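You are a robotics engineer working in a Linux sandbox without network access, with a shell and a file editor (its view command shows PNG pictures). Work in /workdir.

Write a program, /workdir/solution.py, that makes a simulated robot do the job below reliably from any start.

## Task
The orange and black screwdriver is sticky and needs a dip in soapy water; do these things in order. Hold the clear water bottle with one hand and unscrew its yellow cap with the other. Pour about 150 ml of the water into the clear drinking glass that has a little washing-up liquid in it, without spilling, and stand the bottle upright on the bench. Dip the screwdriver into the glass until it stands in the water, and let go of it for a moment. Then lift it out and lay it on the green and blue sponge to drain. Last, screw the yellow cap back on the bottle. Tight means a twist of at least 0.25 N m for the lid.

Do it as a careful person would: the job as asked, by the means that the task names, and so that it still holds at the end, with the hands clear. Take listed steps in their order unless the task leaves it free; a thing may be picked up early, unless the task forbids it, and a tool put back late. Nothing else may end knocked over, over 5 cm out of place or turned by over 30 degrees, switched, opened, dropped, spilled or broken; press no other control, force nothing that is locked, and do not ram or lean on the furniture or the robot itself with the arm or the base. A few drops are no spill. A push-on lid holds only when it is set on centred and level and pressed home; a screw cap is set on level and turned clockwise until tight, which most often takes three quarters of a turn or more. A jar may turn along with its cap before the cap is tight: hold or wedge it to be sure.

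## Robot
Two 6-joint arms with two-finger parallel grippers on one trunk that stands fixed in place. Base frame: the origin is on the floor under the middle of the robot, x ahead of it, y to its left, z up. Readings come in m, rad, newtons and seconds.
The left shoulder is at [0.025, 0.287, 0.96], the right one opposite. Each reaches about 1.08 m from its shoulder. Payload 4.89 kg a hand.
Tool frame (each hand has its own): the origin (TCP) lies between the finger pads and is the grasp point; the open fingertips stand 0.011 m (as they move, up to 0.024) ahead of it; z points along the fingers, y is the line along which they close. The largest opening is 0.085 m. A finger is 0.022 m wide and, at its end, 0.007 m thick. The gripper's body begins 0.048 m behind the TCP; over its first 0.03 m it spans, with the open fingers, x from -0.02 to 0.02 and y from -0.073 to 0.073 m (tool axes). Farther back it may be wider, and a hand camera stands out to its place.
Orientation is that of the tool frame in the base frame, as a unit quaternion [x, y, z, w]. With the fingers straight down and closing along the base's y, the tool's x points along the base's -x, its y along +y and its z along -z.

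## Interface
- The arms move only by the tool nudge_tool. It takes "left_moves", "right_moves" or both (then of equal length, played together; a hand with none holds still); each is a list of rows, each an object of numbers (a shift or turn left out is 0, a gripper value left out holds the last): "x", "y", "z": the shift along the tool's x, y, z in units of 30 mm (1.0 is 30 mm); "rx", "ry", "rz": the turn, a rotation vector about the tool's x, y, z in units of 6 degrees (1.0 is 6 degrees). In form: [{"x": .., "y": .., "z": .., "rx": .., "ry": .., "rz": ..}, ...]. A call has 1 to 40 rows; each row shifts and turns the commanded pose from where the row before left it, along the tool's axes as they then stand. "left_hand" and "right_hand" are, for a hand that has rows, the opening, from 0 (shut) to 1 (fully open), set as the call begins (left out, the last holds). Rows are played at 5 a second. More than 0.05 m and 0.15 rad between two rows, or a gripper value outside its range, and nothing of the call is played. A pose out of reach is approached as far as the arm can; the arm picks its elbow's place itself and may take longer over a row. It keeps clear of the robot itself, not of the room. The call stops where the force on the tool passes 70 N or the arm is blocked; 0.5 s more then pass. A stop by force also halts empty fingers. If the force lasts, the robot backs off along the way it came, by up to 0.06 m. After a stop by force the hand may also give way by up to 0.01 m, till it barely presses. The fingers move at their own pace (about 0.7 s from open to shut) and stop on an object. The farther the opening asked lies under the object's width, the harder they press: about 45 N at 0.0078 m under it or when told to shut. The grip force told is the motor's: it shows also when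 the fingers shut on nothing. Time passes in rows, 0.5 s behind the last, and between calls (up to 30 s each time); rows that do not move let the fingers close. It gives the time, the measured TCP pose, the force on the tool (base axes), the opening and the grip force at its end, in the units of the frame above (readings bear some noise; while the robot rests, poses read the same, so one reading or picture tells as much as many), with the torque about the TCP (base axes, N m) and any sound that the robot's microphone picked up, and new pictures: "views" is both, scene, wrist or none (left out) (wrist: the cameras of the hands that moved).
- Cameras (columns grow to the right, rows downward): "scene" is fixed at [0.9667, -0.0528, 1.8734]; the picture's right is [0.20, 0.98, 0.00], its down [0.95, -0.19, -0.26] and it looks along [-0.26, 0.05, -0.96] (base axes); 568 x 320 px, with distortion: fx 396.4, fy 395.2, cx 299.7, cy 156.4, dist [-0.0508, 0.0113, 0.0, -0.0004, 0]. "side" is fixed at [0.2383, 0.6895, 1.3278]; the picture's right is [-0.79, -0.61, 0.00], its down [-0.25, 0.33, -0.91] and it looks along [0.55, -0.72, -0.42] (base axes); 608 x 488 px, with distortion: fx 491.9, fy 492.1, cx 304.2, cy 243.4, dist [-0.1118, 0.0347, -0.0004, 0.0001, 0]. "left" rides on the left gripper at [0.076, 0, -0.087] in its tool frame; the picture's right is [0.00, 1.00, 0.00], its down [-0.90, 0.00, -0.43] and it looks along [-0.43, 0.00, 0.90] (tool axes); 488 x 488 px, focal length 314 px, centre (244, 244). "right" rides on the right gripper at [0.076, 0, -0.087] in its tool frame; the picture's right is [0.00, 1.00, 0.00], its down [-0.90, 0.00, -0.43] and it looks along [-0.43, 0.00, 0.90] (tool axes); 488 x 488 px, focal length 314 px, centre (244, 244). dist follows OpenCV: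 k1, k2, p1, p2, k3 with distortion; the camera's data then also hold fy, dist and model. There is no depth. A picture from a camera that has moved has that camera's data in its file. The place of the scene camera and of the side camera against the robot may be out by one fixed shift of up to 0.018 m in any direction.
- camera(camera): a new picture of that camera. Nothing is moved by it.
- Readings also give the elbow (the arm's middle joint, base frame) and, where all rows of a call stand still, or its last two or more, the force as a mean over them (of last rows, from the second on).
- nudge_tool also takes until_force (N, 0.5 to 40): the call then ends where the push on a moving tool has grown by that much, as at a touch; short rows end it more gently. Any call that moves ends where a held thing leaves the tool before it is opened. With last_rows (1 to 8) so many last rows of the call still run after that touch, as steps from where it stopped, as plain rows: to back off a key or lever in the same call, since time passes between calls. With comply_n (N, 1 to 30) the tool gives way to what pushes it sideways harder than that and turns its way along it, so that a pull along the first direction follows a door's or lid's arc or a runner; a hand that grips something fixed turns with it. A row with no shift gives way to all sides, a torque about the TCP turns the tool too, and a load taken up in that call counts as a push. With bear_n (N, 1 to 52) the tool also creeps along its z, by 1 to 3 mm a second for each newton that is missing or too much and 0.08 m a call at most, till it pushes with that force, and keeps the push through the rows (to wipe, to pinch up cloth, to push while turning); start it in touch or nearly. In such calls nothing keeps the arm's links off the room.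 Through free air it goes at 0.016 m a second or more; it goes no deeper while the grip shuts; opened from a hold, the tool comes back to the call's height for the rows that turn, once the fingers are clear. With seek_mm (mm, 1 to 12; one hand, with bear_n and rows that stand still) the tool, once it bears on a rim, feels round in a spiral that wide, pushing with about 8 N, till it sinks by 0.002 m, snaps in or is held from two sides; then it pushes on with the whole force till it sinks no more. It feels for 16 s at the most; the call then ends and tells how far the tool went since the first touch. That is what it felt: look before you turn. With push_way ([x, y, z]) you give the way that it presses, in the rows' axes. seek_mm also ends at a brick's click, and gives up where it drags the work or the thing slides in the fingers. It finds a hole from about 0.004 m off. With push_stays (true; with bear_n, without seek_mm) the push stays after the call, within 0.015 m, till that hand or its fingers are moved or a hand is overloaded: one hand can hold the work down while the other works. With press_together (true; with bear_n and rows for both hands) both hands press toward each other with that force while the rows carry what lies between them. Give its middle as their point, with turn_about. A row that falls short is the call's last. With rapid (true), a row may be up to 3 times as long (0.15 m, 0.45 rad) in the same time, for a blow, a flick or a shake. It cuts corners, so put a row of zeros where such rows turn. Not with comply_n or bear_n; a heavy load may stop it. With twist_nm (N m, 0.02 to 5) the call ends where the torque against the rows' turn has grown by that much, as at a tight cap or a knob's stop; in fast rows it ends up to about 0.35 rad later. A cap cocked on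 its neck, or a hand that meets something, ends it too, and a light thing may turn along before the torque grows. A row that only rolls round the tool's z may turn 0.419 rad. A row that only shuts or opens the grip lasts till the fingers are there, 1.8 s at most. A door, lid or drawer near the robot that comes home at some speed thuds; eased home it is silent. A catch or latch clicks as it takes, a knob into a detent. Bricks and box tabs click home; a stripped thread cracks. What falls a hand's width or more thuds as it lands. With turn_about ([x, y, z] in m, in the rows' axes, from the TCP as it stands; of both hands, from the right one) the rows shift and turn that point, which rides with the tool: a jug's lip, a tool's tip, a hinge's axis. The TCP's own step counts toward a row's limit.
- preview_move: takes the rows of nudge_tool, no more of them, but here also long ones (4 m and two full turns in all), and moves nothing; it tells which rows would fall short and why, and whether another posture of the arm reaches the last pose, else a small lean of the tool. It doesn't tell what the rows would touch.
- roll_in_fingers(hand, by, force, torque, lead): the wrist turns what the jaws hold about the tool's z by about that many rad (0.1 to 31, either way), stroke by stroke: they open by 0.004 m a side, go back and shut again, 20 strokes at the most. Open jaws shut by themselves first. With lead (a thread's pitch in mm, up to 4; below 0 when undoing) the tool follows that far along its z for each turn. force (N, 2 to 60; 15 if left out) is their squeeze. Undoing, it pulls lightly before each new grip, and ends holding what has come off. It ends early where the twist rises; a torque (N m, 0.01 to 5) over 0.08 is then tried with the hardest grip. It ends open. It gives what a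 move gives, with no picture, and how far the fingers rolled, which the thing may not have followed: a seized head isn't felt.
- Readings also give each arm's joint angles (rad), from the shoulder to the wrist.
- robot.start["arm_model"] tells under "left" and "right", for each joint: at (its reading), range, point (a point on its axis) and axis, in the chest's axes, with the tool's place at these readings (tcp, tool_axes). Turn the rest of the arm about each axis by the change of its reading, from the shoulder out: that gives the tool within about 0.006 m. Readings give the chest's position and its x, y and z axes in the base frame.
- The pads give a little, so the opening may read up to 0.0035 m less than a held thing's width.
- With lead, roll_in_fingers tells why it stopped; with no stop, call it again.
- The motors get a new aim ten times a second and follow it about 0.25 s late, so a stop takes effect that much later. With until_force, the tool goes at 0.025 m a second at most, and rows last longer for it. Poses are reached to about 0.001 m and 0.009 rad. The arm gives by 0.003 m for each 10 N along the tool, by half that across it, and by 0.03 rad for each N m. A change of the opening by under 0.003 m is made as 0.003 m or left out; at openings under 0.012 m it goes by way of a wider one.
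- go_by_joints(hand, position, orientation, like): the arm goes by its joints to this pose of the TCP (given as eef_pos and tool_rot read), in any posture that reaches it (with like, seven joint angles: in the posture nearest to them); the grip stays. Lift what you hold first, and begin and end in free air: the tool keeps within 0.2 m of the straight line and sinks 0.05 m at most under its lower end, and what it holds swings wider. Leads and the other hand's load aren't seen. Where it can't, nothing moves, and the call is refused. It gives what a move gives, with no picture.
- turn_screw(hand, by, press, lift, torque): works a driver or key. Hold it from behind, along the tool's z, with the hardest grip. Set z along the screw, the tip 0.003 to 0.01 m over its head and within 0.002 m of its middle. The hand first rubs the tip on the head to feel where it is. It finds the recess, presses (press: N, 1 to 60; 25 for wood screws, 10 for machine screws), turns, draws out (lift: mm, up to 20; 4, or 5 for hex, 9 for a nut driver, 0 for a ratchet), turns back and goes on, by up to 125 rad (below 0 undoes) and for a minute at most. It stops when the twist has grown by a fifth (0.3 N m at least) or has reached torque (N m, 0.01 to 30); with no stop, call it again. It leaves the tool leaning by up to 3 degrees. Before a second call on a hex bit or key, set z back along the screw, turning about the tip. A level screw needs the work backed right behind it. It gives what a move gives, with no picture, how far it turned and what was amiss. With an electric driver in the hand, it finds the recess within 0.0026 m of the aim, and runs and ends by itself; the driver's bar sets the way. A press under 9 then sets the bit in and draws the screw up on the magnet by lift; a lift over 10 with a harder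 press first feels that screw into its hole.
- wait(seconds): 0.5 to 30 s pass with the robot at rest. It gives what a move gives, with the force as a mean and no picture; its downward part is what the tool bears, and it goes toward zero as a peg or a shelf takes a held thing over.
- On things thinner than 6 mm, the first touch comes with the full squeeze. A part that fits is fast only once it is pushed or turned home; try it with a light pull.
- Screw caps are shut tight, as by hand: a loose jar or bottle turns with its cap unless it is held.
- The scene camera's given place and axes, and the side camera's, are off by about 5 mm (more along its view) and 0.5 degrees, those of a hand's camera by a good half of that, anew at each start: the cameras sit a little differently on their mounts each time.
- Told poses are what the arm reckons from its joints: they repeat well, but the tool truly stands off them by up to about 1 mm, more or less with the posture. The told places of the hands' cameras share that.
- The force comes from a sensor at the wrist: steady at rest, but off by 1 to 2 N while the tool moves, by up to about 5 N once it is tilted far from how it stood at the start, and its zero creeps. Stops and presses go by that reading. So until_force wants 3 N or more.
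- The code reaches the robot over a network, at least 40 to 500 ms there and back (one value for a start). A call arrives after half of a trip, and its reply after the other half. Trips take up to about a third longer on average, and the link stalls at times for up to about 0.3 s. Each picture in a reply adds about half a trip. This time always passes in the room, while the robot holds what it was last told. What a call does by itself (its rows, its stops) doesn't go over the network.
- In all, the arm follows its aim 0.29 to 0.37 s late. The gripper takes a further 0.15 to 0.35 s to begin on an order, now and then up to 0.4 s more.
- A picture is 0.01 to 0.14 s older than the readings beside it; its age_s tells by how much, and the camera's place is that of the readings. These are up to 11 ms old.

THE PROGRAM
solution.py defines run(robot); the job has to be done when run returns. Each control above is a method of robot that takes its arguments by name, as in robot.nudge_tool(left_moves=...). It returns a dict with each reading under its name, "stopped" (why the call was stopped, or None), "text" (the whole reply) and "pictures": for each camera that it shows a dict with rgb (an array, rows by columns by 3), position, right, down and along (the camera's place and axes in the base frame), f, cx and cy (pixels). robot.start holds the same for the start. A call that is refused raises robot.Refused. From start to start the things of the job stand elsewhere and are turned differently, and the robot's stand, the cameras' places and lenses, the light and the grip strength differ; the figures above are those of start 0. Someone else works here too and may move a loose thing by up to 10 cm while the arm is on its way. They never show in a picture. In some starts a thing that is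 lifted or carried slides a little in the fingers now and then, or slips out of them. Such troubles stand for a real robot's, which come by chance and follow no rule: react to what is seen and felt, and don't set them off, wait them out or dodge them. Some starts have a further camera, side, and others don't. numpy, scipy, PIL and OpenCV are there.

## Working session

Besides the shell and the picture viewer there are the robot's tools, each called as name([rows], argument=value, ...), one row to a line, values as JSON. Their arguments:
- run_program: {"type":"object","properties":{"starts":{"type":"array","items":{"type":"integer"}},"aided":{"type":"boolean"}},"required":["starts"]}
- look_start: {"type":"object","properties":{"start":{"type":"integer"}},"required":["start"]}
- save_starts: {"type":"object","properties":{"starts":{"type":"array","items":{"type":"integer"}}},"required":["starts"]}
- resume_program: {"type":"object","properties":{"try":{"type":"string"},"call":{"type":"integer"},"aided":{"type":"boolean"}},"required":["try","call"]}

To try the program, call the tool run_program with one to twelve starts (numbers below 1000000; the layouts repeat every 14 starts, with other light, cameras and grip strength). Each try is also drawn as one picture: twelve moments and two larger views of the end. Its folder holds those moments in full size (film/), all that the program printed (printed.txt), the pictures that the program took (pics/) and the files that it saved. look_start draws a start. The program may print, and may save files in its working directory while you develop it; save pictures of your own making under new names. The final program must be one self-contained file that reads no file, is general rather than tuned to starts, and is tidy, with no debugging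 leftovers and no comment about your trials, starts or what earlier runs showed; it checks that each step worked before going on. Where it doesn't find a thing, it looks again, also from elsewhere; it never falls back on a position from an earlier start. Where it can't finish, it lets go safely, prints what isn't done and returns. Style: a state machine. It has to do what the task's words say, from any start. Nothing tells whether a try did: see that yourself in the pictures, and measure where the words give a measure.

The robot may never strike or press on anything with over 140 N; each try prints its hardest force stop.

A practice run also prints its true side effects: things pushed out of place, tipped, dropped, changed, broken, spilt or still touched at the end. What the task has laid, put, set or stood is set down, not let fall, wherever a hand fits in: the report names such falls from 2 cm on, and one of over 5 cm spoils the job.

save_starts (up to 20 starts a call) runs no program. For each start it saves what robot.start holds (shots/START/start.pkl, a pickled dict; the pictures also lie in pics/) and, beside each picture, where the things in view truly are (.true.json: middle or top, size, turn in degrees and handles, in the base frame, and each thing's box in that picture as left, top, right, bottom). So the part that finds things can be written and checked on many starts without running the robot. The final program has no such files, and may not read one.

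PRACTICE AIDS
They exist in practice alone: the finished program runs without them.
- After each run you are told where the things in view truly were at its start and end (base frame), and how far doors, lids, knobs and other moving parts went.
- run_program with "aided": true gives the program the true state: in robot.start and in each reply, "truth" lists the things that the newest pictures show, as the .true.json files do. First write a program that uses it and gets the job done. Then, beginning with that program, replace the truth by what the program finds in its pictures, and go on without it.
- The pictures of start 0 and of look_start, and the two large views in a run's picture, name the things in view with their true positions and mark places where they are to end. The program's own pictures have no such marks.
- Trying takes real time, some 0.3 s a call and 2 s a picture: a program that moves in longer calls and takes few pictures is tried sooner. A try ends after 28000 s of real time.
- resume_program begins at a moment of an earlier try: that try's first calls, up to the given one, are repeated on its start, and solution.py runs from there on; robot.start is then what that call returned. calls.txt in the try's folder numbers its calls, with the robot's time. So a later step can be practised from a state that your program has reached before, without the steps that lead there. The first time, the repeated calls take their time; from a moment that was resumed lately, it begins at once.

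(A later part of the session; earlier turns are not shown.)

```bash
cd /workdir; python3 -c "
import pickle,json,glob
for i in range(20):
    s=pickle.load(open(f'shots/{i}/start.pkl','rb'))
    print('==',i,s['left_eef_pos'],s['right_eef_pos'],s['chest position'] if 'chest position' in s else None,[ (c,p['rgb'].shape[:2],round(p['f']),[round(x,2) for x in p['position']]) for c,p in s['pictures'].items()])
    seen={}
    for f in glob.glob(f'shots/{i}/pics/*.true.json'):
        d=json.load(open(f))
        for t in (d if isinstance(d,list) else d.get('things',d)):
            seen[t['name']]={k:v for k,v in t.items() if k not in('name','box')}
    for k,v in sorted(seen.items()): print('  ',k,v)
"
```

```text
== 0 [0.5393, 0.1542, 1.1684] [0.5206, -0.2059, 1.1857] [-0.0002, -0.0, 0.9601] [('scene', (320, 568), 396, [np.float64(0.97), np.float64(-0.05), np.float64(1.87)]), ('right', (488, 488), 314, [np.float64(0.44), np.float64(-0.21), np.float64(1.27)]), ('left', (488, 488), 314, [np.float64(0.46), np.float64(0.15), np.float64(1.26)]), ('side', (488, 608), 492, [np.float64(0.24), np.float64(0.69), np.float64(1.33)])]
   cross screwdriver {'centre': [0.737, -0.384, 0.765], 'size': [0.204, 0.034, 0.031], 'yaw': 3.0, 'tilt': 0, 'foot_top_z': [0.75, 0.781], 'handles': [[0.681, -0.387, 0.765]]}
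   drinking glass {'centre': [0.871, -0.215, 0.805], 'size': [0.072, 0.07, 0.11], 'yaw': -4.0, 'tilt': 0, 'foot_top_z': [0.75, 0.86]}
   lid {'centre': [0.816, 0.039, 0.96], 'size': [0.032, 0.032, 0.013], 'yaw': 134.0, 'tilt': 0, 'foot_top_z': [0.953, 0.966]}
   repair bench top {'top': [1.01, -0.07, 0.75], 'size': [0.7, 1.34], 'yaw': 0.0}
   sponge {'centre': [0.849, 0.367, 0.766], 'corners': [[0.865, 0.418, 0.753], [0.808, 0.402, 0.753], [0.833, 0.316, 0.767], [0.89, 0.332, 0.753]], 'top_z': 0.782}
   water bottle {'centre': [0.816, 0.039, 0.856], 'size': [0.064, 0.064, 0.213], 'yaw': 134.0, 'tilt': 0, 'foot_top_z': [0.75, 0.963]}
== 1 [0.6599, 0.4652, 1.0958] [0.5549, -0.0792, 1.1179] [-0.0001, -0.0001, 0.9599] [('scene', (320, 568), 332, [np.float64(0.83), np.float64(0.31), np.float64(1.86)]), ('right', (488, 488), 314, [np.float64(0.48), np.float64(-0.08), np.float64(1.21)]), ('left', (488, 488), 314, [np.float64(0.58), np.float64(0.47), np.float64(1.18)]), ('side', (488, 608), 478, [np.float64(0.24), np.float64(0.79), np.float64(1.26)])]
   cassette {'centre': [0.88, 0.33, 0.754], 'size': [0.1, 0.064, 0.009], 'yaw': -94.0, 'tilt': 0, 'foot_top_z': [0.75, 0.759]}
   cross screwdriver {'centre': [0.733, -0.352, 0.765], 'size': [0.204, 0.034, 0.031], 'yaw': -94.0, 'tilt': 0, 'foot_top_z': [0.75, 0.781], 'handles': [[0.737, -0.296, 0.765]]}
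   drinking glass {'centre': [0.722, 0.049, 0.805], 'size': [0.072, 0.07, 0.11], 'yaw': 94.0, 'tilt': 0, 'foot_top_z': [0.75, 0.86]}
   lid {'centre': [0.719, 0.374, 0.96], 'size': [0.032, 0.032, 0.013], 'yaw': -88.0, 'tilt': 0, 'foot_top_z': [0.953, 0.966]}
   repair bench top {'top': [0.96, 0.03, 0.75], 'size': [0.7, 1.34], 'yaw': 0.0}
   sponge {'centre': [0.614, 0.402, 0.766], 'corners': [[0.643, 0.447, 0.767], [0.583, 0.446, 0.753], [0.585, 0.356, 0.753], [0.645, 0.358, 0.753]], 'top_z': 0.782}
   tape play key {'centre': [0.905, 0.512, 0.794], 'handles': [[0.905, 0.512, 0.798]], 'moves': 'slides', 'axis': [0.0, 0.0, -1.0], 'now': -0.0, 'shut_open': [0.0, 0.004]}
   tape record key {'centre': [0.903, 0.545, 0.794], 'handles': [[0.903, 0.545, 0.798]], 'moves': 'slides', 'axis': [0.0, 0.0, -1.0], 'now': -0.0, 'shut_open': [0.0, 0.004]}
   tape recorder lid {'centre': [0.994, 0.499, 0.804], 'handles': [[0.951, 0.497, 0.804]], 'moves': 'turns', 'axis': [-0.05, 1.0, 0.0], 'pivot': [1.05, 0.502, 0.803], 'now': -0.0, 'shut_open': [0.0, 100.0]}
   tape rewind key {'centre': [0.907, 0.478, 0.794], 'handles': [[0.907, 0.478, 0.798]], 'moves': 'slides', 'axis': [0.0, 0.0, -1.0], 'now': -0.0, 'shut_open': [0.0, 0.004]}
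   tape stop key {'centre': [0.909, 0.444, 0.794], 'handles': [[0.909, 0.444, 0.798]], 'moves': 'slides', 'axis': [0.0, 0.0, -1.0], 'now': -0.0, 'shut_open': [0.0, 0.004]}
   tape volume knob {'centre': [0.942, 0.441, 0.796], 'handles': [[0.942, 0.441, 0.798]], 'moves': 'turns', 'axis': [0.0, 0.0, -1.0], 'pivot': [0.942, 0.441, 0.79], 'now': 0.0, 'shut_open': [0.0, 270.0]}
   water bottle {'centre': [0.719, 0.374, 0.856], 'size': [0.064, 0.064, 0.213], 'yaw': -88.0, 'tilt': 0, 'foot_top_z': [0.75, 0.963]}
== 2 [0.5301, 0.182, 1.1948] [0.5205, -0.2065, 1.0994] [-0.0, -0.0001, 0.96] [('scene', (320, 568), 396, [np.float64(0.77), np.float64(0.03), np.float64(1.82)]), ('right', (488, 488), 314, [np.float64(0.44), np.float64(-0.21), np.float64(1.19)]), ('left', (488, 488), 314, [np.float64(0.45), np.float64(0.18), np.float64(1.28)]), ('side', (488, 608), 475, [np.float64(1.06), np.float64(0.68), np.float64(1.19)])]
   cross screwdriver {'centre': [0.779, -0.346, 0.765], 'size': [0.204, 0.034, 0.031], 'yaw': -5.0, 'tilt': 0, 'foot_top_z': [0.75, 0.781], 'handles': [[0.723, -0.341, 0.765]]}
   drinking glass {'centre': [0.661, -0.035, 0.805], 'size': [0.072, 0.07, 0.11], 'yaw': 100.0, 'tilt': 0, 'foot_top_z': [0.75, 0.86]}
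   lid {'centre': [0.765, 0.049, 0.96], 'size': [0.032, 0.032, 0.013], 'yaw': -13.0, 'tilt': 0, 'foot_top_z': [0.953, 0.966]}
   repair bench top {'top': [0.96, -0.02, 0.75], 'size': [0.7, 1.34], 'yaw': 0.0}
   sponge {'centre': [0.675, 0.251, 0.766], 'corners': [[0.684, 0.304, 0.753], [0.623, 0.239, 0.753], [0.667, 0.198, 0.767], [0.727, 0.263, 0.779]], 'top_z': 0.782}
   water bottle {'centre': [0.765, 0.049, 0.856], 'size': [0.064, 0.064, 0.213], 'yaw': -13.0, 'tilt': 0, 'foot_top_z': [0.75, 0.963]}
== 3 [0.524, 0.1993, 1.1813] [0.5299, -0.1829, 1.1591] [0.0001, 0.0001, 0.96] [('scene', (320, 568), 424, [np.float64(0.9), np.float64(-0.03), np.float64(1.95)]), ('right', (488, 488), 314, [np.float64(0.45), np.float64(-0.18), np.float64(1.25)]), ('left', (488, 488), 314, [np.float64(0.45), np.float64(0.2), np.float64(1.27)]), ('side', (488, 608), 453, [np.float64(0.1), np.float64(0.69), np.float64(1.16)])]
   cross screwdriver {'centre': [0.67, -0.482, 0.765], 'size': [0.204, 0.034, 0.031], 'yaw': 61.0, 'tilt': 0, 'foot_top_z': [0.75, 0.781], 'handles': [[0.642, -0.531, 0.765]]}
   drinking glass {'centre': [0.795, 0.015, 0.805], 'size': [0.072, 0.07, 0.11], 'yaw': 122.0, 'tilt': 0, 'foot_top_z': [0.75, 0.86]}
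   lid {'centre': [0.673, 0.114, 0.96], 'size': [0.032, 0.032, 0.013], 'yaw': 173.0, 'tilt': 0, 'foot_top_z': [0.953, 0.966]}
   repair bench top {'top': [0.96, -0.07, 0.75], 'size': [0.7, 1.34], 'yaw': 0.0}
   sponge {'centre': [0.778, 0.366, 0.766], 'corners': [[0.755, 0.415, 0.779], [0.724, 0.363, 0.753], [0.801, 0.317, 0.753], [0.832, 0.369, 0.767]], 'top_z': 0.782}
   water bottle {'centre': [0.673, 0.114, 0.856], 'size': [0.064, 0.064, 0.213], 'yaw': 173.0, 'tilt': 0, 'foot_top_z': [0.75, 0.963]}
== 4 [0.4555, 0.1313, 1.1885] [0.5872, -0.3544, 1.1327] [0.0, -0.0001, 0.9601] [('scene', (320, 568), 384, [np.float64(0.74), np.float64(0.02), np.float64(1.95)]), ('right', (488, 488), 314, [np.float64(0.51), np.float64(-0.36), np.float64(1.22)]), ('left', (488, 488), 314, [np.float64(0.38), np.float64(0.13), np.float64(1.28)]), ('side', (488, 608), 489, [np.float64(0.32), np.float64(0.82), np.float64(1.31)])]
   cross screwdriver {'centre': [0.847, -0.401, 0.765], 'size': [0.204, 0.034, 0.031], 'yaw': -92.0, 'tilt': 0, 'foot_top_z': [0.75, 0.781], 'handles': [[0.849, -0.345, 0.765]]}
   drinking glass {'centre': [0.801, -0.139, 0.805], 'size': [0.072, 0.07, 0.11], 'yaw': 172.0, 'tilt': 0, 'foot_top_z': [0.75, 0.86]}
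   lid {'centre': [0.613, -0.12, 0.96], 'size': [0.032, 0.032, 0.013], 'yaw': -134.0, 'tilt': 0, 'foot_top_z': [0.953, 0.966]}
   repair bench top {'top': [0.96, -0.07, 0.75], 'size': [0.7, 1.34], 'yaw': 0.0}
   sponge {'centre': [0.755, 0.381, 0.766], 'corners': [[0.767, 0.433, 0.753], [0.711, 0.412, 0.753], [0.743, 0.329, 0.779], [0.799, 0.35, 0.753]], 'top_z': 0.782}
   water bottle {'centre': [0.613, -0.12, 0.856], 'size': [0.064, 0.064, 0.213], 'yaw': -134.0, 'tilt': 0, 'foot_top_z': [0.75, 0.963]}
== 5 [0.5231, 0.203, 1.1307] [0.5526, -0.2719, 1.1783] [-0.0, -0.0001, 0.9598] [('scene', (320, 568), 372, [np.float64(0.82), np.float64(-0.09), np.float64(1.93)]), ('right', (488, 488), 314, [np.float64(0.48), np.float64(-0.27), np.float64(1.27)]), ('left', (488, 488), 314, [np.float64(0.45), np.float64(0.2), np.float64(1.22)]), ('side', (488, 608), 582, [np.float64(1.15), np.float64(1.01), np.float64(1.39)])]
   cross screwdriver {'centre': [0.782, -0.572, 0.765], 'size': [0.204, 0.034, 0.031], 'yaw': 157.0, 'tilt': 0, 'foot_top_z': [0.75, 0.781], 'handles': [[0.834, -0.594, 0.765]]}
   drinking glass {'centre': [0.881, -0.206, 0.805], 'size': [0.072, 0.07, 0.11], 'yaw': 40.0, 'tilt': 0, 'foot_top_z': [0.75, 0.86]}
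   lid {'centre': [0.824, 0.109, 0.96], 'size': [0.032, 0.032, 0.013], 'yaw': 145.0, 'tilt': 0, 'foot_top_z': [0.953, 0.966]}
   repair bench top {'top': [1.01, -0.07, 0.75], 'size': [0.7, 1.34], 'yaw': 0.0}
   sponge {'centre': [0.772, 0.256, 0.766], 'corners': [[0.78, 0.309, 0.753], [0.726, 0.284, 0.753], [0.764, 0.203, 0.767], [0.818, 0.228, 0.753]], 'top_z': 0.782}
   water bottle {'centre': [0.824, 0.109, 0.856], 'size': [0.064, 0.064, 0.213], 'yaw': 145.0, 'tilt': 0, 'foot_top_z': [0.75, 0.963]}
== 6 [0.5145, 0.2231, 1.1638] [0.4501, -0.1506, 1.2018] [-0.0, 0.0, 0.9601] [('scene', (320, 568), 378, [np.float64(0.81), np.float64(0.12), np.float64(1.98)]), ('right', (488, 488), 314, [np.float64(0.37), np.float64(-0.15), np.float64(1.29)]), ('left', (488, 488), 314, [np.float64(0.44), np.float64(0.22), np.float64(1.25)]), ('side', (488, 608), 505, [np.float64(1.1), np.float64(-0.81), np.float64(1.21)])]
   cross screwdriver {'centre': [0.66, -0.378, 0.765], 'size': [0.204, 0.034, 0.031], 'yaw': 152.0, 'tilt': 0, 'foot_top_z': [0.75, 0.781], 'handles': [[0.71, -0.404, 0.765]]}
   drinking glass {'centre': [0.756, -0.038, 0.805], 'size': [0.072, 0.07, 0.11], 'yaw': -110.0, 'tilt': 0, 'foot_top_z': [0.75, 0.86]}
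   lid {'centre': [0.606, 0.185, 0.96], 'size': [0.032, 0.032, 0.013], 'yaw': 91.0, 'tilt': 0, 'foot_top_z': [0.953, 0.966]}
   repair bench top {'top': [0.96, -0.02, 0.75], 'size': [0.7, 1.34], 'yaw': 0.0}
   sponge {'centre': [0.77, 0.517, 0.766], 'corners': [[0.774, 0.571, 0.753], [0.719, 0.501, 0.767], [0.766, 0.463, 0.753], [0.821, 0.533, 0.753]], 'top_z': 0.782}
   water bottle {'centre': [0.606, 0.185, 0.856], 'size': [0.064, 0.064, 0.213], 'yaw': 91.0, 'tilt': 0, 'foot_top_z': [0.75, 0.963]}
== 7 [0.4922, 0.36, 1.0939] [0.4634, -0.0985, 1.1974] [0.0001, -0.0, 0.96] [('scene', (320, 568), 419, [np.float64(1.02), np.float64(-0.23), np.float64(1.95)]), ('right', (488, 488), 314, [np.float64(0.39), np.float64(-0.1), np.float64(1.28)]), ('left', (488, 488), 314, [np.float64(0.42), np.float64(0.36), np.float64(1.18)]), ('side', (488, 608), 458, [np.float64(0.41), np.float64(-1.0), np.float64(1.17)])]
   cross screwdriver {'centre': [0.699, -0.493, 0.765], 'size': [0.204, 0.034, 0.031], 'yaw': 61.0, 'tilt': 0, 'foot_top_z': [0.75, 0.781], 'handles': [[0.672, -0.542, 0.765]]}
   drinking glass {'centre': [0.795, -0.005, 0.805], 'size': [0.072, 0.07, 0.11], 'yaw': 101.0, 'tilt': 0, 'foot_top_z': [0.75, 0.86]}
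   lid {'centre': [0.753, 0.303, 0.96], 'size': [0.032, 0.032, 0.013], 'yaw': 88.0, 'tilt': 0, 'foot_top_z': [0.953, 0.966]}
   sponge {'centre': [0.688, 0.502, 0.766], 'corners': [[0.719, 0.546, 0.779], [0.659, 0.547, 0.753], [0.657, 0.458, 0.753], [0.717, 0.457, 0.767]], 'top_z': 0.782}
   water bottle {'centre': [0.753, 0.303, 0.856], 'size': [0.064, 0.064, 0.213], 'yaw': 88.0, 'tilt': 0, 'foot_top_z': [0.75, 0.963]}
== 8 [0.4882, 0.2755, 1.1699] [0.4565, -0.1291, 1.1806] [-0.0002, 0.0001, 0.96] [('scene', (320, 568), 293, [np.float64(0.71), np.float64(0.02), np.float64(1.85)]), ('right', (488, 488), 314, [np.float64(0.38), np.float64(-0.13), np.float64(1.27)]), ('left', (488, 488), 314, [np.float64(0.41), np.float64(0.28), np.float64(1.26)]), ('side', (488, 608), 433, [np.float64(0.7), np.float64(0.92), np.float64(1.32)])]
   cross screwdriver {'centre': [0.753, -0.076, 0.765], 'size': [0.204, 0.034, 0.031], 'yaw': 168.0, 'tilt': 0, 'foot_top_z': [0.75, 0.781], 'handles': [[0.808, -0.088, 0.765]]}
   drinking glass {'centre': [0.797, -0.182, 0.805], 'size': [0.072, 0.07, 0.11], 'yaw': -22.0, 'tilt': 0, 'foot_top_z': [0.75, 0.86]}
   lid {'centre': [0.717, 0.088, 0.96], 'size': [0.032, 0.032, 0.013], 'yaw': 33.0, 'tilt': 0, 'foot_top_z': [0.953, 0.966]}
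   repair bench top {'top': [0.96, -0.02, 0.75], 'size': [0.7, 1.34], 'yaw': 0.0}
   sponge {'centre': [0.801, 0.425, 0.766], 'corners': [[0.819, 0.476, 0.753], [0.747, 0.423, 0.753], [0.783, 0.374, 0.753], [0.855, 0.427, 0.767]], 'top_z': 0.782}
   water bottle {'centre': [0.717, 0.088, 0.856], 'size': [0.064, 0.064, 0.213], 'yaw': 33.0, 'tilt': 0, 'foot_top_z': [0.75, 0.963]}
== 9 [0.532, 0.1771, 1.0947] [0.521, -0.2071, 1.1663] [-0.0, 0.0, 0.9599] [('scene', (320, 568), 307, [np.float64(0.63), np.float64(0.09), np.float64(1.85)]), ('right', (488, 488), 314, [np.float64(0.44), np.float64(-0.21), np.float64(1.25)]), ('left', (488, 488), 314, [np.float64(0.46), np.float64(0.18), np.float64(1.18)]), ('side', (488, 608), 494, [np.float64(1.07), np.float64(-0.74), np.float64(1.27)])]
   cross screwdriver {'centre': [0.68, -0.339, 0.765], 'size': [0.204, 0.034, 0.031], 'yaw': -9.0, 'tilt': 0, 'foot_top_z': [0.75, 0.781], 'handles': [[0.624, -0.33, 0.765]]}
   drinking glass {'centre': [0.79, -0.205, 0.805], 'size': [0.072, 0.07, 0.11], 'yaw': -164.0, 'tilt': 0, 'foot_top_z': [0.75, 0.86]}
   lid {'centre': [0.779, 0.077, 0.96], 'size': [0.032, 0.032, 0.013], 'yaw': -174.0, 'tilt': 0, 'foot_top_z': [0.953, 0.966]}
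   repair bench top {'top': [0.96, -0.07, 0.75], 'size': [0.7, 1.34], 'yaw': 0.0}
   sponge {'centre': [0.79, 0.298, 0.766], 'corners': [[0.819, 0.344, 0.779], [0.759, 0.342, 0.767], [0.761, 0.252, 0.753], [0.821, 0.254, 0.767]], 'top_z': 0.782}
   water bottle {'centre': [0.779, 0.077, 0.856], 'size': [0.064, 0.064, 0.213], 'yaw': -174.0, 'tilt': 0, 'foot_top_z': [0.75, 0.963]}
== 10 [0.5024, 0.2482, 1.1709] [0.5219, -0.2045, 1.186] [0.0002, 0.0001, 0.9599] [('scene', (320, 568), 323, [np.float64(0.76), np.float64(0.04), np.float64(1.87)]), ('right', (488, 488), 314, [np.float64(0.45), np.float64(-0.21), np.float64(1.27)]), ('left', (488, 488), 314, [np.float64(0.43), np.float64(0.25), np.float64(1.26)]), ('side', (488, 608), 500, [np.float64(0.01), np.float64(-0.67), np.float64(1.15)])]
   cross screwdriver {'centre': [0.778, -0.372, 0.765], 'size': [0.204, 0.034, 0.031], 'yaw': -33.0, 'tilt': 0, 'foot_top_z': [0.75, 0.781], 'handles': [[0.73, -0.341, 0.765]]}
   drinking glass {'centre': [0.69, -0.219, 0.805], 'size': [0.072, 0.07, 0.11], 'yaw': -48.0, 'tilt': 0, 'foot_top_z': [0.75, 0.86]}
   lid {'centre': [0.631, 0.225, 0.96], 'size': [0.032, 0.032, 0.013], 'yaw': -68.0, 'tilt': 0, 'foot_top_z': [0.953, 0.966]}
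   repair bench top {'top': [0.96, -0.02, 0.75], 'size': [0.7, 1.34], 'yaw': 0.0}
   sponge {'centre': [0.727, 0.061, 0.766], 'corners': [[0.719, 0.114, 0.753], [0.681, 0.034, 0.767], [0.735, 0.008, 0.753], [0.773, 0.088, 0.753]], 'top_z': 0.782}
   water bottle {'centre': [0.631, 0.225, 0.856], 'size': [0.064, 0.064, 0.213], 'yaw': -68.0, 'tilt': 0, 'foot_top_z': [0.75, 0.963]}
== 11 [0.5198, 0.2097, 1.1128] [0.5263, -0.195, 1.1919] [0.0, 0.0001, 0.96] [('scene', (320, 568), 332, [np.float64(0.89), np.float64(0.23), np.float64(1.82)]), ('right', (488, 488), 314, [np.float64(0.45), np.float64(-0.19), np.float64(1.28)]), ('left', (488, 488), 314, [np.float64(0.44), np.float64(0.21), np.float64(1.2)]), ('side', (488, 608), 495, [np.float64(0.16), np.float64(0.65), np.float64(1.12)])]
   cross screwdriver {'centre': [0.857, -0.336, 0.765], 'size': [0.204, 0.034, 0.031], 'yaw': -139.0, 'tilt': 0, 'foot_top_z': [0.75, 0.781], 'handles': [[0.899, -0.299, 0.765]]}
   drinking glass {'centre': [0.851, -0.066, 0.805], 'size': [0.072, 0.07, 0.11], 'yaw': -5.0, 'tilt': 0, 'foot_top_z': [0.75, 0.86]}
   lid {'centre': [0.714, 0.102, 0.96], 'size': [0.032, 0.032, 0.013], 'yaw': -110.0, 'tilt': 0, 'foot_top_z': [0.953, 0.966]}
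   repair bench top {'top': [1.01, -0.02, 0.75], 'size': [0.7, 1.34], 'yaw': 0.0}
   sponge {'centre': [0.701, 0.351, 0.766], 'corners': [[0.739, 0.389, 0.767], [0.651, 0.372, 0.779], [0.663, 0.313, 0.753], [0.751, 0.33, 0.753]], 'top_z': 0.782}
   water bottle {'centre': [0.714, 0.102, 0.856], 'size': [0.064, 0.064, 0.213], 'yaw': -109.0, 'tilt': 0, 'foot_top_z': [0.75, 0.963]}
== 12 [0.4991, 0.2564, 1.1608] [0.4602, -0.1154, 1.1806] [-0.0, -0.0, 0.9601] [('scene', (320, 568), 312, [np.float64(0.85), np.float64(-0.39), np.float64(1.9)]), ('right', (488, 488), 314, [np.float64(0.38), np.float64(-0.12), np.float64(1.27)]), ('left', (488, 488), 314, [np.float64(0.42), np.float64(0.26), np.float64(1.25)]), ('side', (488, 608), 429, [np.float64(0.95), np.float64(-0.93), np.float64(1.38)])]
   cross screwdriver {'centre': [0.722, -0.472, 0.765], 'size': [0.204, 0.034, 0.031], 'yaw': -56.0, 'tilt': 0, 'foot_top_z': [0.75, 0.781], 'handles': [[0.691, -0.425, 0.765]]}
   drinking glass {'centre': [0.783, 0.078, 0.805], 'size': [0.072, 0.07, 0.11], 'yaw': -62.0, 'tilt': 0, 'foot_top_z': [0.75, 0.86]}
   lid {'centre': [0.68, 0.235, 0.96], 'size': [0.032, 0.032, 0.013], 'yaw': 38.0, 'tilt': 0, 'foot_top_z': [0.953, 0.966]}
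   repair bench top {'top': [1.01, -0.02, 0.75], 'size': [0.7, 1.34], 'yaw': 0.0}
   sponge {'centre': [0.732, 0.393, 0.766], 'corners': [[0.716, 0.444, 0.767], [0.691, 0.359, 0.779], [0.748, 0.342, 0.767], [0.773, 0.427, 0.753]], 'top_z': 0.782}
   water bottle {'centre': [0.68, 0.235, 0.856], 'size': [0.064, 0.064, 0.213], 'yaw': 38.0, 'tilt': 0, 'foot_top_z': [0.75, 0.963]}
== 13 [0.4587, 0.1178, 1.1894] [0.5007, -0.2525, 1.1726] [-0.0, -0.0, 0.96] [('scene', (320, 568), 409, [np.float64(0.77), np.float64(0.09), np.float64(1.94)]), ('right', (488, 488), 314, [np.float64(0.42), np.float64(-0.25), np.float64(1.26)]), ('left', (488, 488), 314, [np.float64(0.38), np.float64(0.12), np.float64(1.28)]), ('side', (488, 608), 455, [np.float64(0.35), np.float64(0.82), np.float64(1.26)])]
   cross screwdriver {'centre': [0.722, -0.431, 0.765], 'size': [0.204, 0.034, 0.031], 'yaw': 106.0, 'tilt': 0, 'foot_top_z': [0.75, 0.781], 'handles': [[0.737, -0.485, 0.765]]}
   drinking glass {'centre': [0.691, -0.252, 0.805], 'size': [0.072, 0.07, 0.11], 'yaw': 20.0, 'tilt': 0, 'foot_top_z': [0.75, 0.86]}
   lid {'centre': [0.622, 0.032, 0.96], 'size': [0.032, 0.032, 0.013], 'yaw': -122.0, 'tilt': 0, 'foot_top_z': [0.953, 0.966]}
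   repair bench top {'top': [0.96, -0.07, 0.75], 'size': [0.7, 1.34], 'yaw': 0.0}
   sponge {'centre': [0.636, 0.387, 0.766], 'corners': [[0.662, 0.434, 0.753], [0.602, 0.429, 0.767], [0.61, 0.34, 0.779], [0.67, 0.345, 0.753]], 'top_z': 0.782}
   water bottle {'centre': [0.622, 0.032, 0.856], 'size': [0.064, 0.064, 0.213], 'yaw': -122.0, 'tilt': 0, 'foot_top_z': [0.75, 0.963]}
== 14 [0.5275, 0.1893, 1.1919] [0.5559, -0.2954, 1.1258] [0.0001, -0.0, 0.9599] [('scene', (320, 568), 289, [np.float64(0.67), np.float64(0.08), np.float64(1.9)]), ('right', (488, 488), 314, [np.float64(0.48), np.float64(-0.3), np.float64(1.21)]), ('left', (488, 488), 314, [np.float64(0.45), np.float64(0.19), np.float64(1.28)]), ('side', (488, 608), 468, [np.float64(0.99), np.float64(-0.82), np.float64(1.29)])]
   cross screwdriver {'centre': [0.737, -0.384, 0.765], 'size': [0.204, 0.034, 0.031], 'yaw': 3.0, 'tilt': 0, 'foot_top_z': [0.75, 0.781], 'handles': [[0.681, -0.387, 0.765]]}
   drinking glass {'centre': [0.871, -0.215, 0.805], 'size': [0.072, 0.07, 0.11], 'yaw': -4.0, 'tilt': 0, 'foot_top_z': [0.75, 0.86]}
   lid {'centre': [0.816, 0.039, 0.96], 'size': [0.032, 0.032, 0.013], 'yaw': 134.0, 'tilt': 0, 'foot_top_z': [0.953, 0.966]}
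   repair bench top {'top': [1.01, -0.07, 0.75], 'size': [0.7, 1.34], 'yaw': 0.0}
   sponge {'centre': [0.849, 0.367, 0.766], 'corners': [[0.865, 0.418, 0.753], [0.808, 0.402, 0.753], [0.833, 0.316, 0.767], [0.89, 0.332, 0.753]], 'top_z': 0.782}
   water bottle {'centre': [0.816, 0.039, 0.856], 'size': [0.064, 0.064, 0.213], 'yaw': 134.0, 'tilt': 0, 'foot_top_z': [0.75, 0.963]}
== 15 [0.4842, 0.2819, 1.196] [0.5413, -0.1453, 1.1506] [-0.0, -0.0001, 0.96] [('scene', (320, 568), 418, [np.float64(0.91), np.float64(0.11), np.float64(1.88)]), ('right', (488, 488), 314, [np.float64(0.47), np.float64(-0.14), np.float64(1.24)]), ('left', (488, 488), 314, [np.float64(0.41), np.float64(0.28), np.float64(1.28)]), ('side', (488, 608), 492, [np.float64(0.09), np.float64(0.7), np.float64(1.17)])]
   cross screwdriver {'centre': [0.733, -0.352, 0.765], 'size': [0.204, 0.034, 0.031], 'yaw': -94.0, 'tilt': 0, 'foot_top_z': [0.75, 0.781], 'handles': [[0.737, -0.296, 0.765]]}
   drinking glass {'centre': [0.722, 0.049, 0.805], 'size': [0.072, 0.07, 0.11], 'yaw': 94.0, 'tilt': 0, 'foot_top_z': [0.75, 0.86]}
   lid {'centre': [0.719, 0.374, 0.96], 'size': [0.032, 0.032, 0.013], 'yaw': -88.0, 'tilt': 0, 'foot_top_z': [0.953, 0.966]}
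   repair bench top {'top': [0.96, 0.03, 0.75], 'size': [0.7, 1.34], 'yaw': 0.0}
   sponge {'centre': [0.614, 0.402, 0.766], 'corners': [[0.643, 0.447, 0.767], [0.583, 0.446, 0.753], [0.585, 0.356, 0.753], [0.645, 0.358, 0.753]], 'top_z': 0.782}
   water bottle {'centre': [0.719, 0.374, 0.856], 'size': [0.064, 0.064, 0.213], 'yaw': -88.0, 'tilt': 0, 'foot_top_z': [0.75, 0.963]}
== 16 [0.5097, 0.2329, 1.1559] [0.635, -0.3495, 1.0995] [0.0, -0.0001, 0.9602] [('scene', (320, 568), 330, [np.float64(0.6), np.float64(-0.05), np.float64(1.82)]), ('right', (488, 488), 314, [np.float64(0.56), np.float64(-0.35), np.float64(1.19)]), ('left', (488, 488), 314, [np.float64(0.43), np.float64(0.23), np.float64(1.24)]), ('side', (488, 608), 469, [np.float64(1.02), np.float64(0.69), np.float64(1.24)])]
   cross screwdriver {'centre': [0.779, -0.346, 0.765], 'size': [0.204, 0.034, 0.031], 'yaw': -5.0, 'tilt': 0, 'foot_top_z': [0.75, 0.781], 'handles': [[0.723, -0.341, 0.765]]}
   drinking glass {'centre': [0.661, -0.035, 0.805], 'size': [0.072, 0.07, 0.11], 'yaw': 100.0, 'tilt': 0, 'foot_top_z': [0.75, 0.86]}
   lid {'centre': [0.765, 0.049, 0.96], 'size': [0.032, 0.032, 0.013], 'yaw': -13.0, 'tilt': 0, 'foot_top_z': [0.953, 0.966]}
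   repair bench top {'top': [0.96, -0.02, 0.75], 'size': [0.7, 1.34], 'yaw': 0.0}
   sponge {'centre': [0.675, 0.251, 0.766], 'corners': [[0.684, 0.304, 0.753], [0.623, 0.239, 0.753], [0.667, 0.198, 0.767], [0.727, 0.263, 0.779]], 'top_z': 0.782}
   water bottle {'centre': [0.765, 0.049, 0.856], 'size': [0.064, 0.064, 0.213], 'yaw': -13.0, 'tilt': 0, 'foot_top_z': [0.75, 0.963]}
== 17 [0.5241, 0.1994, 1.17] [0.5219, -0.2049, 1.1318] [-0.0002, -0.0, 0.9601] [('scene', (320, 568), 302, [np.float64(0.63), np.float64(-0.13), np.float64(1.97)]), ('right', (488, 488), 314, [np.float64(0.45), np.float64(-0.21), np.float64(1.22)]), ('left', (488, 488), 314, [np.float64(0.45), np.float64(0.2), np.float64(1.26)]), ('side', (488, 608), 506, [np.float64(0.26), np.float64(0.72), np.float64(1.37)])]
   cross screwdriver {'centre': [0.67, -0.482, 0.765], 'size': [0.204, 0.034, 0.031], 'yaw': 61.0, 'tilt': 0, 'foot_top_z': [0.75, 0.781], 'handles': [[0.642, -0.531, 0.765]]}
   drinking glass {'centre': [0.795, 0.015, 0.805], 'size': [0.072, 0.07, 0.11], 'yaw': 122.0, 'tilt': 0, 'foot_top_z': [0.75, 0.86]}
   lid {'centre': [0.673, 0.114, 0.96], 'size': [0.032, 0.032, 0.013], 'yaw': 173.0, 'tilt': 0, 'foot_top_z': [0.953, 0.966]}
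   repair bench top {'top': [0.96, -0.07, 0.75], 'size': [0.7, 1.34], 'yaw': 0.0}
   sponge {'centre': [0.778, 0.366, 0.766], 'corners': [[0.755, 0.415, 0.779], [0.724, 0.363, 0.753], [0.801, 0.317, 0.753], [0.832, 0.369, 0.767]], 'top_z': 0.782}
   water bottle {'centre': [0.673, 0.114, 0.856], 'size': [0.064, 0.064, 0.213], 'yaw': 173.0, 'tilt': 0, 'foot_top_z': [0.75, 0.963]}
== 18 [0.5246, 0.1969, 1.1631] [0.5695, -0.3687, 1.1862] [0.0001, -0.0002, 0.9601] [('scene', (320, 568), 380, [np.float64(0.82), np.float64(0.02), np.float64(1.94)]), ('right', (488, 488), 314, [np.float64(0.49), np.float64(-0.37), np.float64(1.27)]), ('left', (488, 488), 314, [np.float64(0.45), np.float64(0.2), np.float64(1.25)]), ('side', (488, 608), 503, [np.float64(0.29), np.float64(0.81), np.float64(1.26)])]
   cross screwdriver {'centre': [0.847, -0.401, 0.765], 'size': [0.204, 0.034, 0.031], 'yaw': -92.0, 'tilt': 0, 'foot_top_z': [0.75, 0.781], 'handles': [[0.849, -0.345, 0.765]]}
   drinking glass {'centre': [0.801, -0.139, 0.805], 'size': [0.072, 0.07, 0.11], 'yaw': 172.0, 'tilt': 0, 'foot_top_z': [0.75, 0.86]}
   lid {'centre': [0.613, -0.12, 0.96], 'size': [0.032, 0.032, 0.013], 'yaw': -134.0, 'tilt': 0, 'foot_top_z': [0.953, 0.966]}
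   repair bench top {'top': [0.96, -0.07, 0.75], 'size': [0.7, 1.34], 'yaw': 0.0}
   sponge {'centre': [0.755, 0.381, 0.766], 'corners': [[0.767, 0.433, 0.753], [0.711, 0.412, 0.753], [0.743, 0.329, 0.779], [0.799, 0.35, 0.753]], 'top_z': 0.782}
   water bottle {'centre': [0.613, -0.12, 0.856], 'size': [0.064, 0.064, 0.213], 'yaw': -134.0, 'tilt': 0, 'foot_top_z': [0.75, 0.963]}
== 19 [0.5453, 0.1295, 1.1477] [0.5215, -0.3226, 1.1785] [0.0001, -0.0001, 0.96] [('scene', (320, 568), 403, [np.float64(1.08), np.float64(-0.14), np.float64(1.88)]), ('right', (488, 488), 314, [np.float64(0.45), np.float64(-0.32), np.float64(1.27)]), ('left', (488, 488), 314, [np.float64(0.47), np.float64(0.13), np.float64(1.24)]), ('side', (488, 608), 440, [np.float64(0.97), np.float64(0.71), np.float64(1.3)])]
   cross screwdriver {'centre': [0.782, -0.572, 0.765], 'size': [0.204, 0.034, 0.031], 'yaw': 157.0, 'tilt': 0, 'foot_top_z': [0.75, 0.781], 'handles': [[0.834, -0.594, 0.765]]}
   drinking glass {'centre': [0.881, -0.206, 0.805], 'size': [0.072, 0.07, 0.11], 'yaw': 40.0, 'tilt': 0, 'foot_top_z': [0.75, 0.86]}
   lid {'centre': [0.824, 0.109, 0.96], 'size': [0.032, 0.032, 0.013], 'yaw': 145.0, 'tilt': 0, 'foot_top_z': [0.953, 0.966]}
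   repair bench top {'top': [1.01, -0.07, 0.75], 'size': [0.7, 1.34], 'yaw': 0.0}
   sponge {'centre': [0.772, 0.256, 0.766], 'corners': [[0.78, 0.309, 0.753], [0.726, 0.284, 0.753], [0.764, 0.203, 0.767], [0.818, 0.228, 0.753]], 'top_z': 0.782}
   water bottle {'centre': [0.824, 0.109, 0.856], 'size': [0.064, 0.064, 0.213], 'yaw': 145.0, 'tilt': 0, 'foot_top_z': [0.75, 0.963]}
```

```bash
cd /workdir; mkdir -p v; cat > mont.py <<'E'
import sys,cv2,numpy as np
def mont(ims,cols,out,scale=1):
    ims=[cv2.imread(i) if isinstance(i,str) else i for i in ims]
    if scale!=1: ims=[cv2.resize(i,None,fx=scale,fy=scale,interpolation=cv2.INTER_CUBIC if scale>1 else cv2.INTER_AREA) for i in ims]
    h=max(i.shape[0] for i in ims);w=max(i.shape[1] for i in ims)
    rows=(len(ims)+cols-1)//cols
    M=np.zeros((rows*h,cols*w,3),np.uint8)
    for k,i in enumerate(ims):
        if i.ndim==2: i=cv2.cvtColor(i,cv2.COLOR_GRAY2BGR)
        M[k//cols*h:k//cols*h+i.shape[0],k%cols*w:k%cols*w+i.shape[1]]=i
    cv2.imwrite(out,M)
if __name__=='__main__':
    mont(sys.argv[4:],int(sys.argv[2]),sys.argv[1],float(sys.argv[3]))
E
python3 mont.py v/scenes.png 3 1 $(for i in $(seq 0 13); do echo shots/$i/pics/000_scene.png; done)
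python3 mont.py v/sides.png 3 1 $(for i in 1 2 3 5 6 7 8 9 10; do echo shots/$i/pics/000_side.png; done)
python3 mont.py v/lefts.png 4 1 $(for i in 1 2 3 6 7 10 12 13; do echo shots/$i/pics/000_left.png; done)
```

```text
(no output)
```

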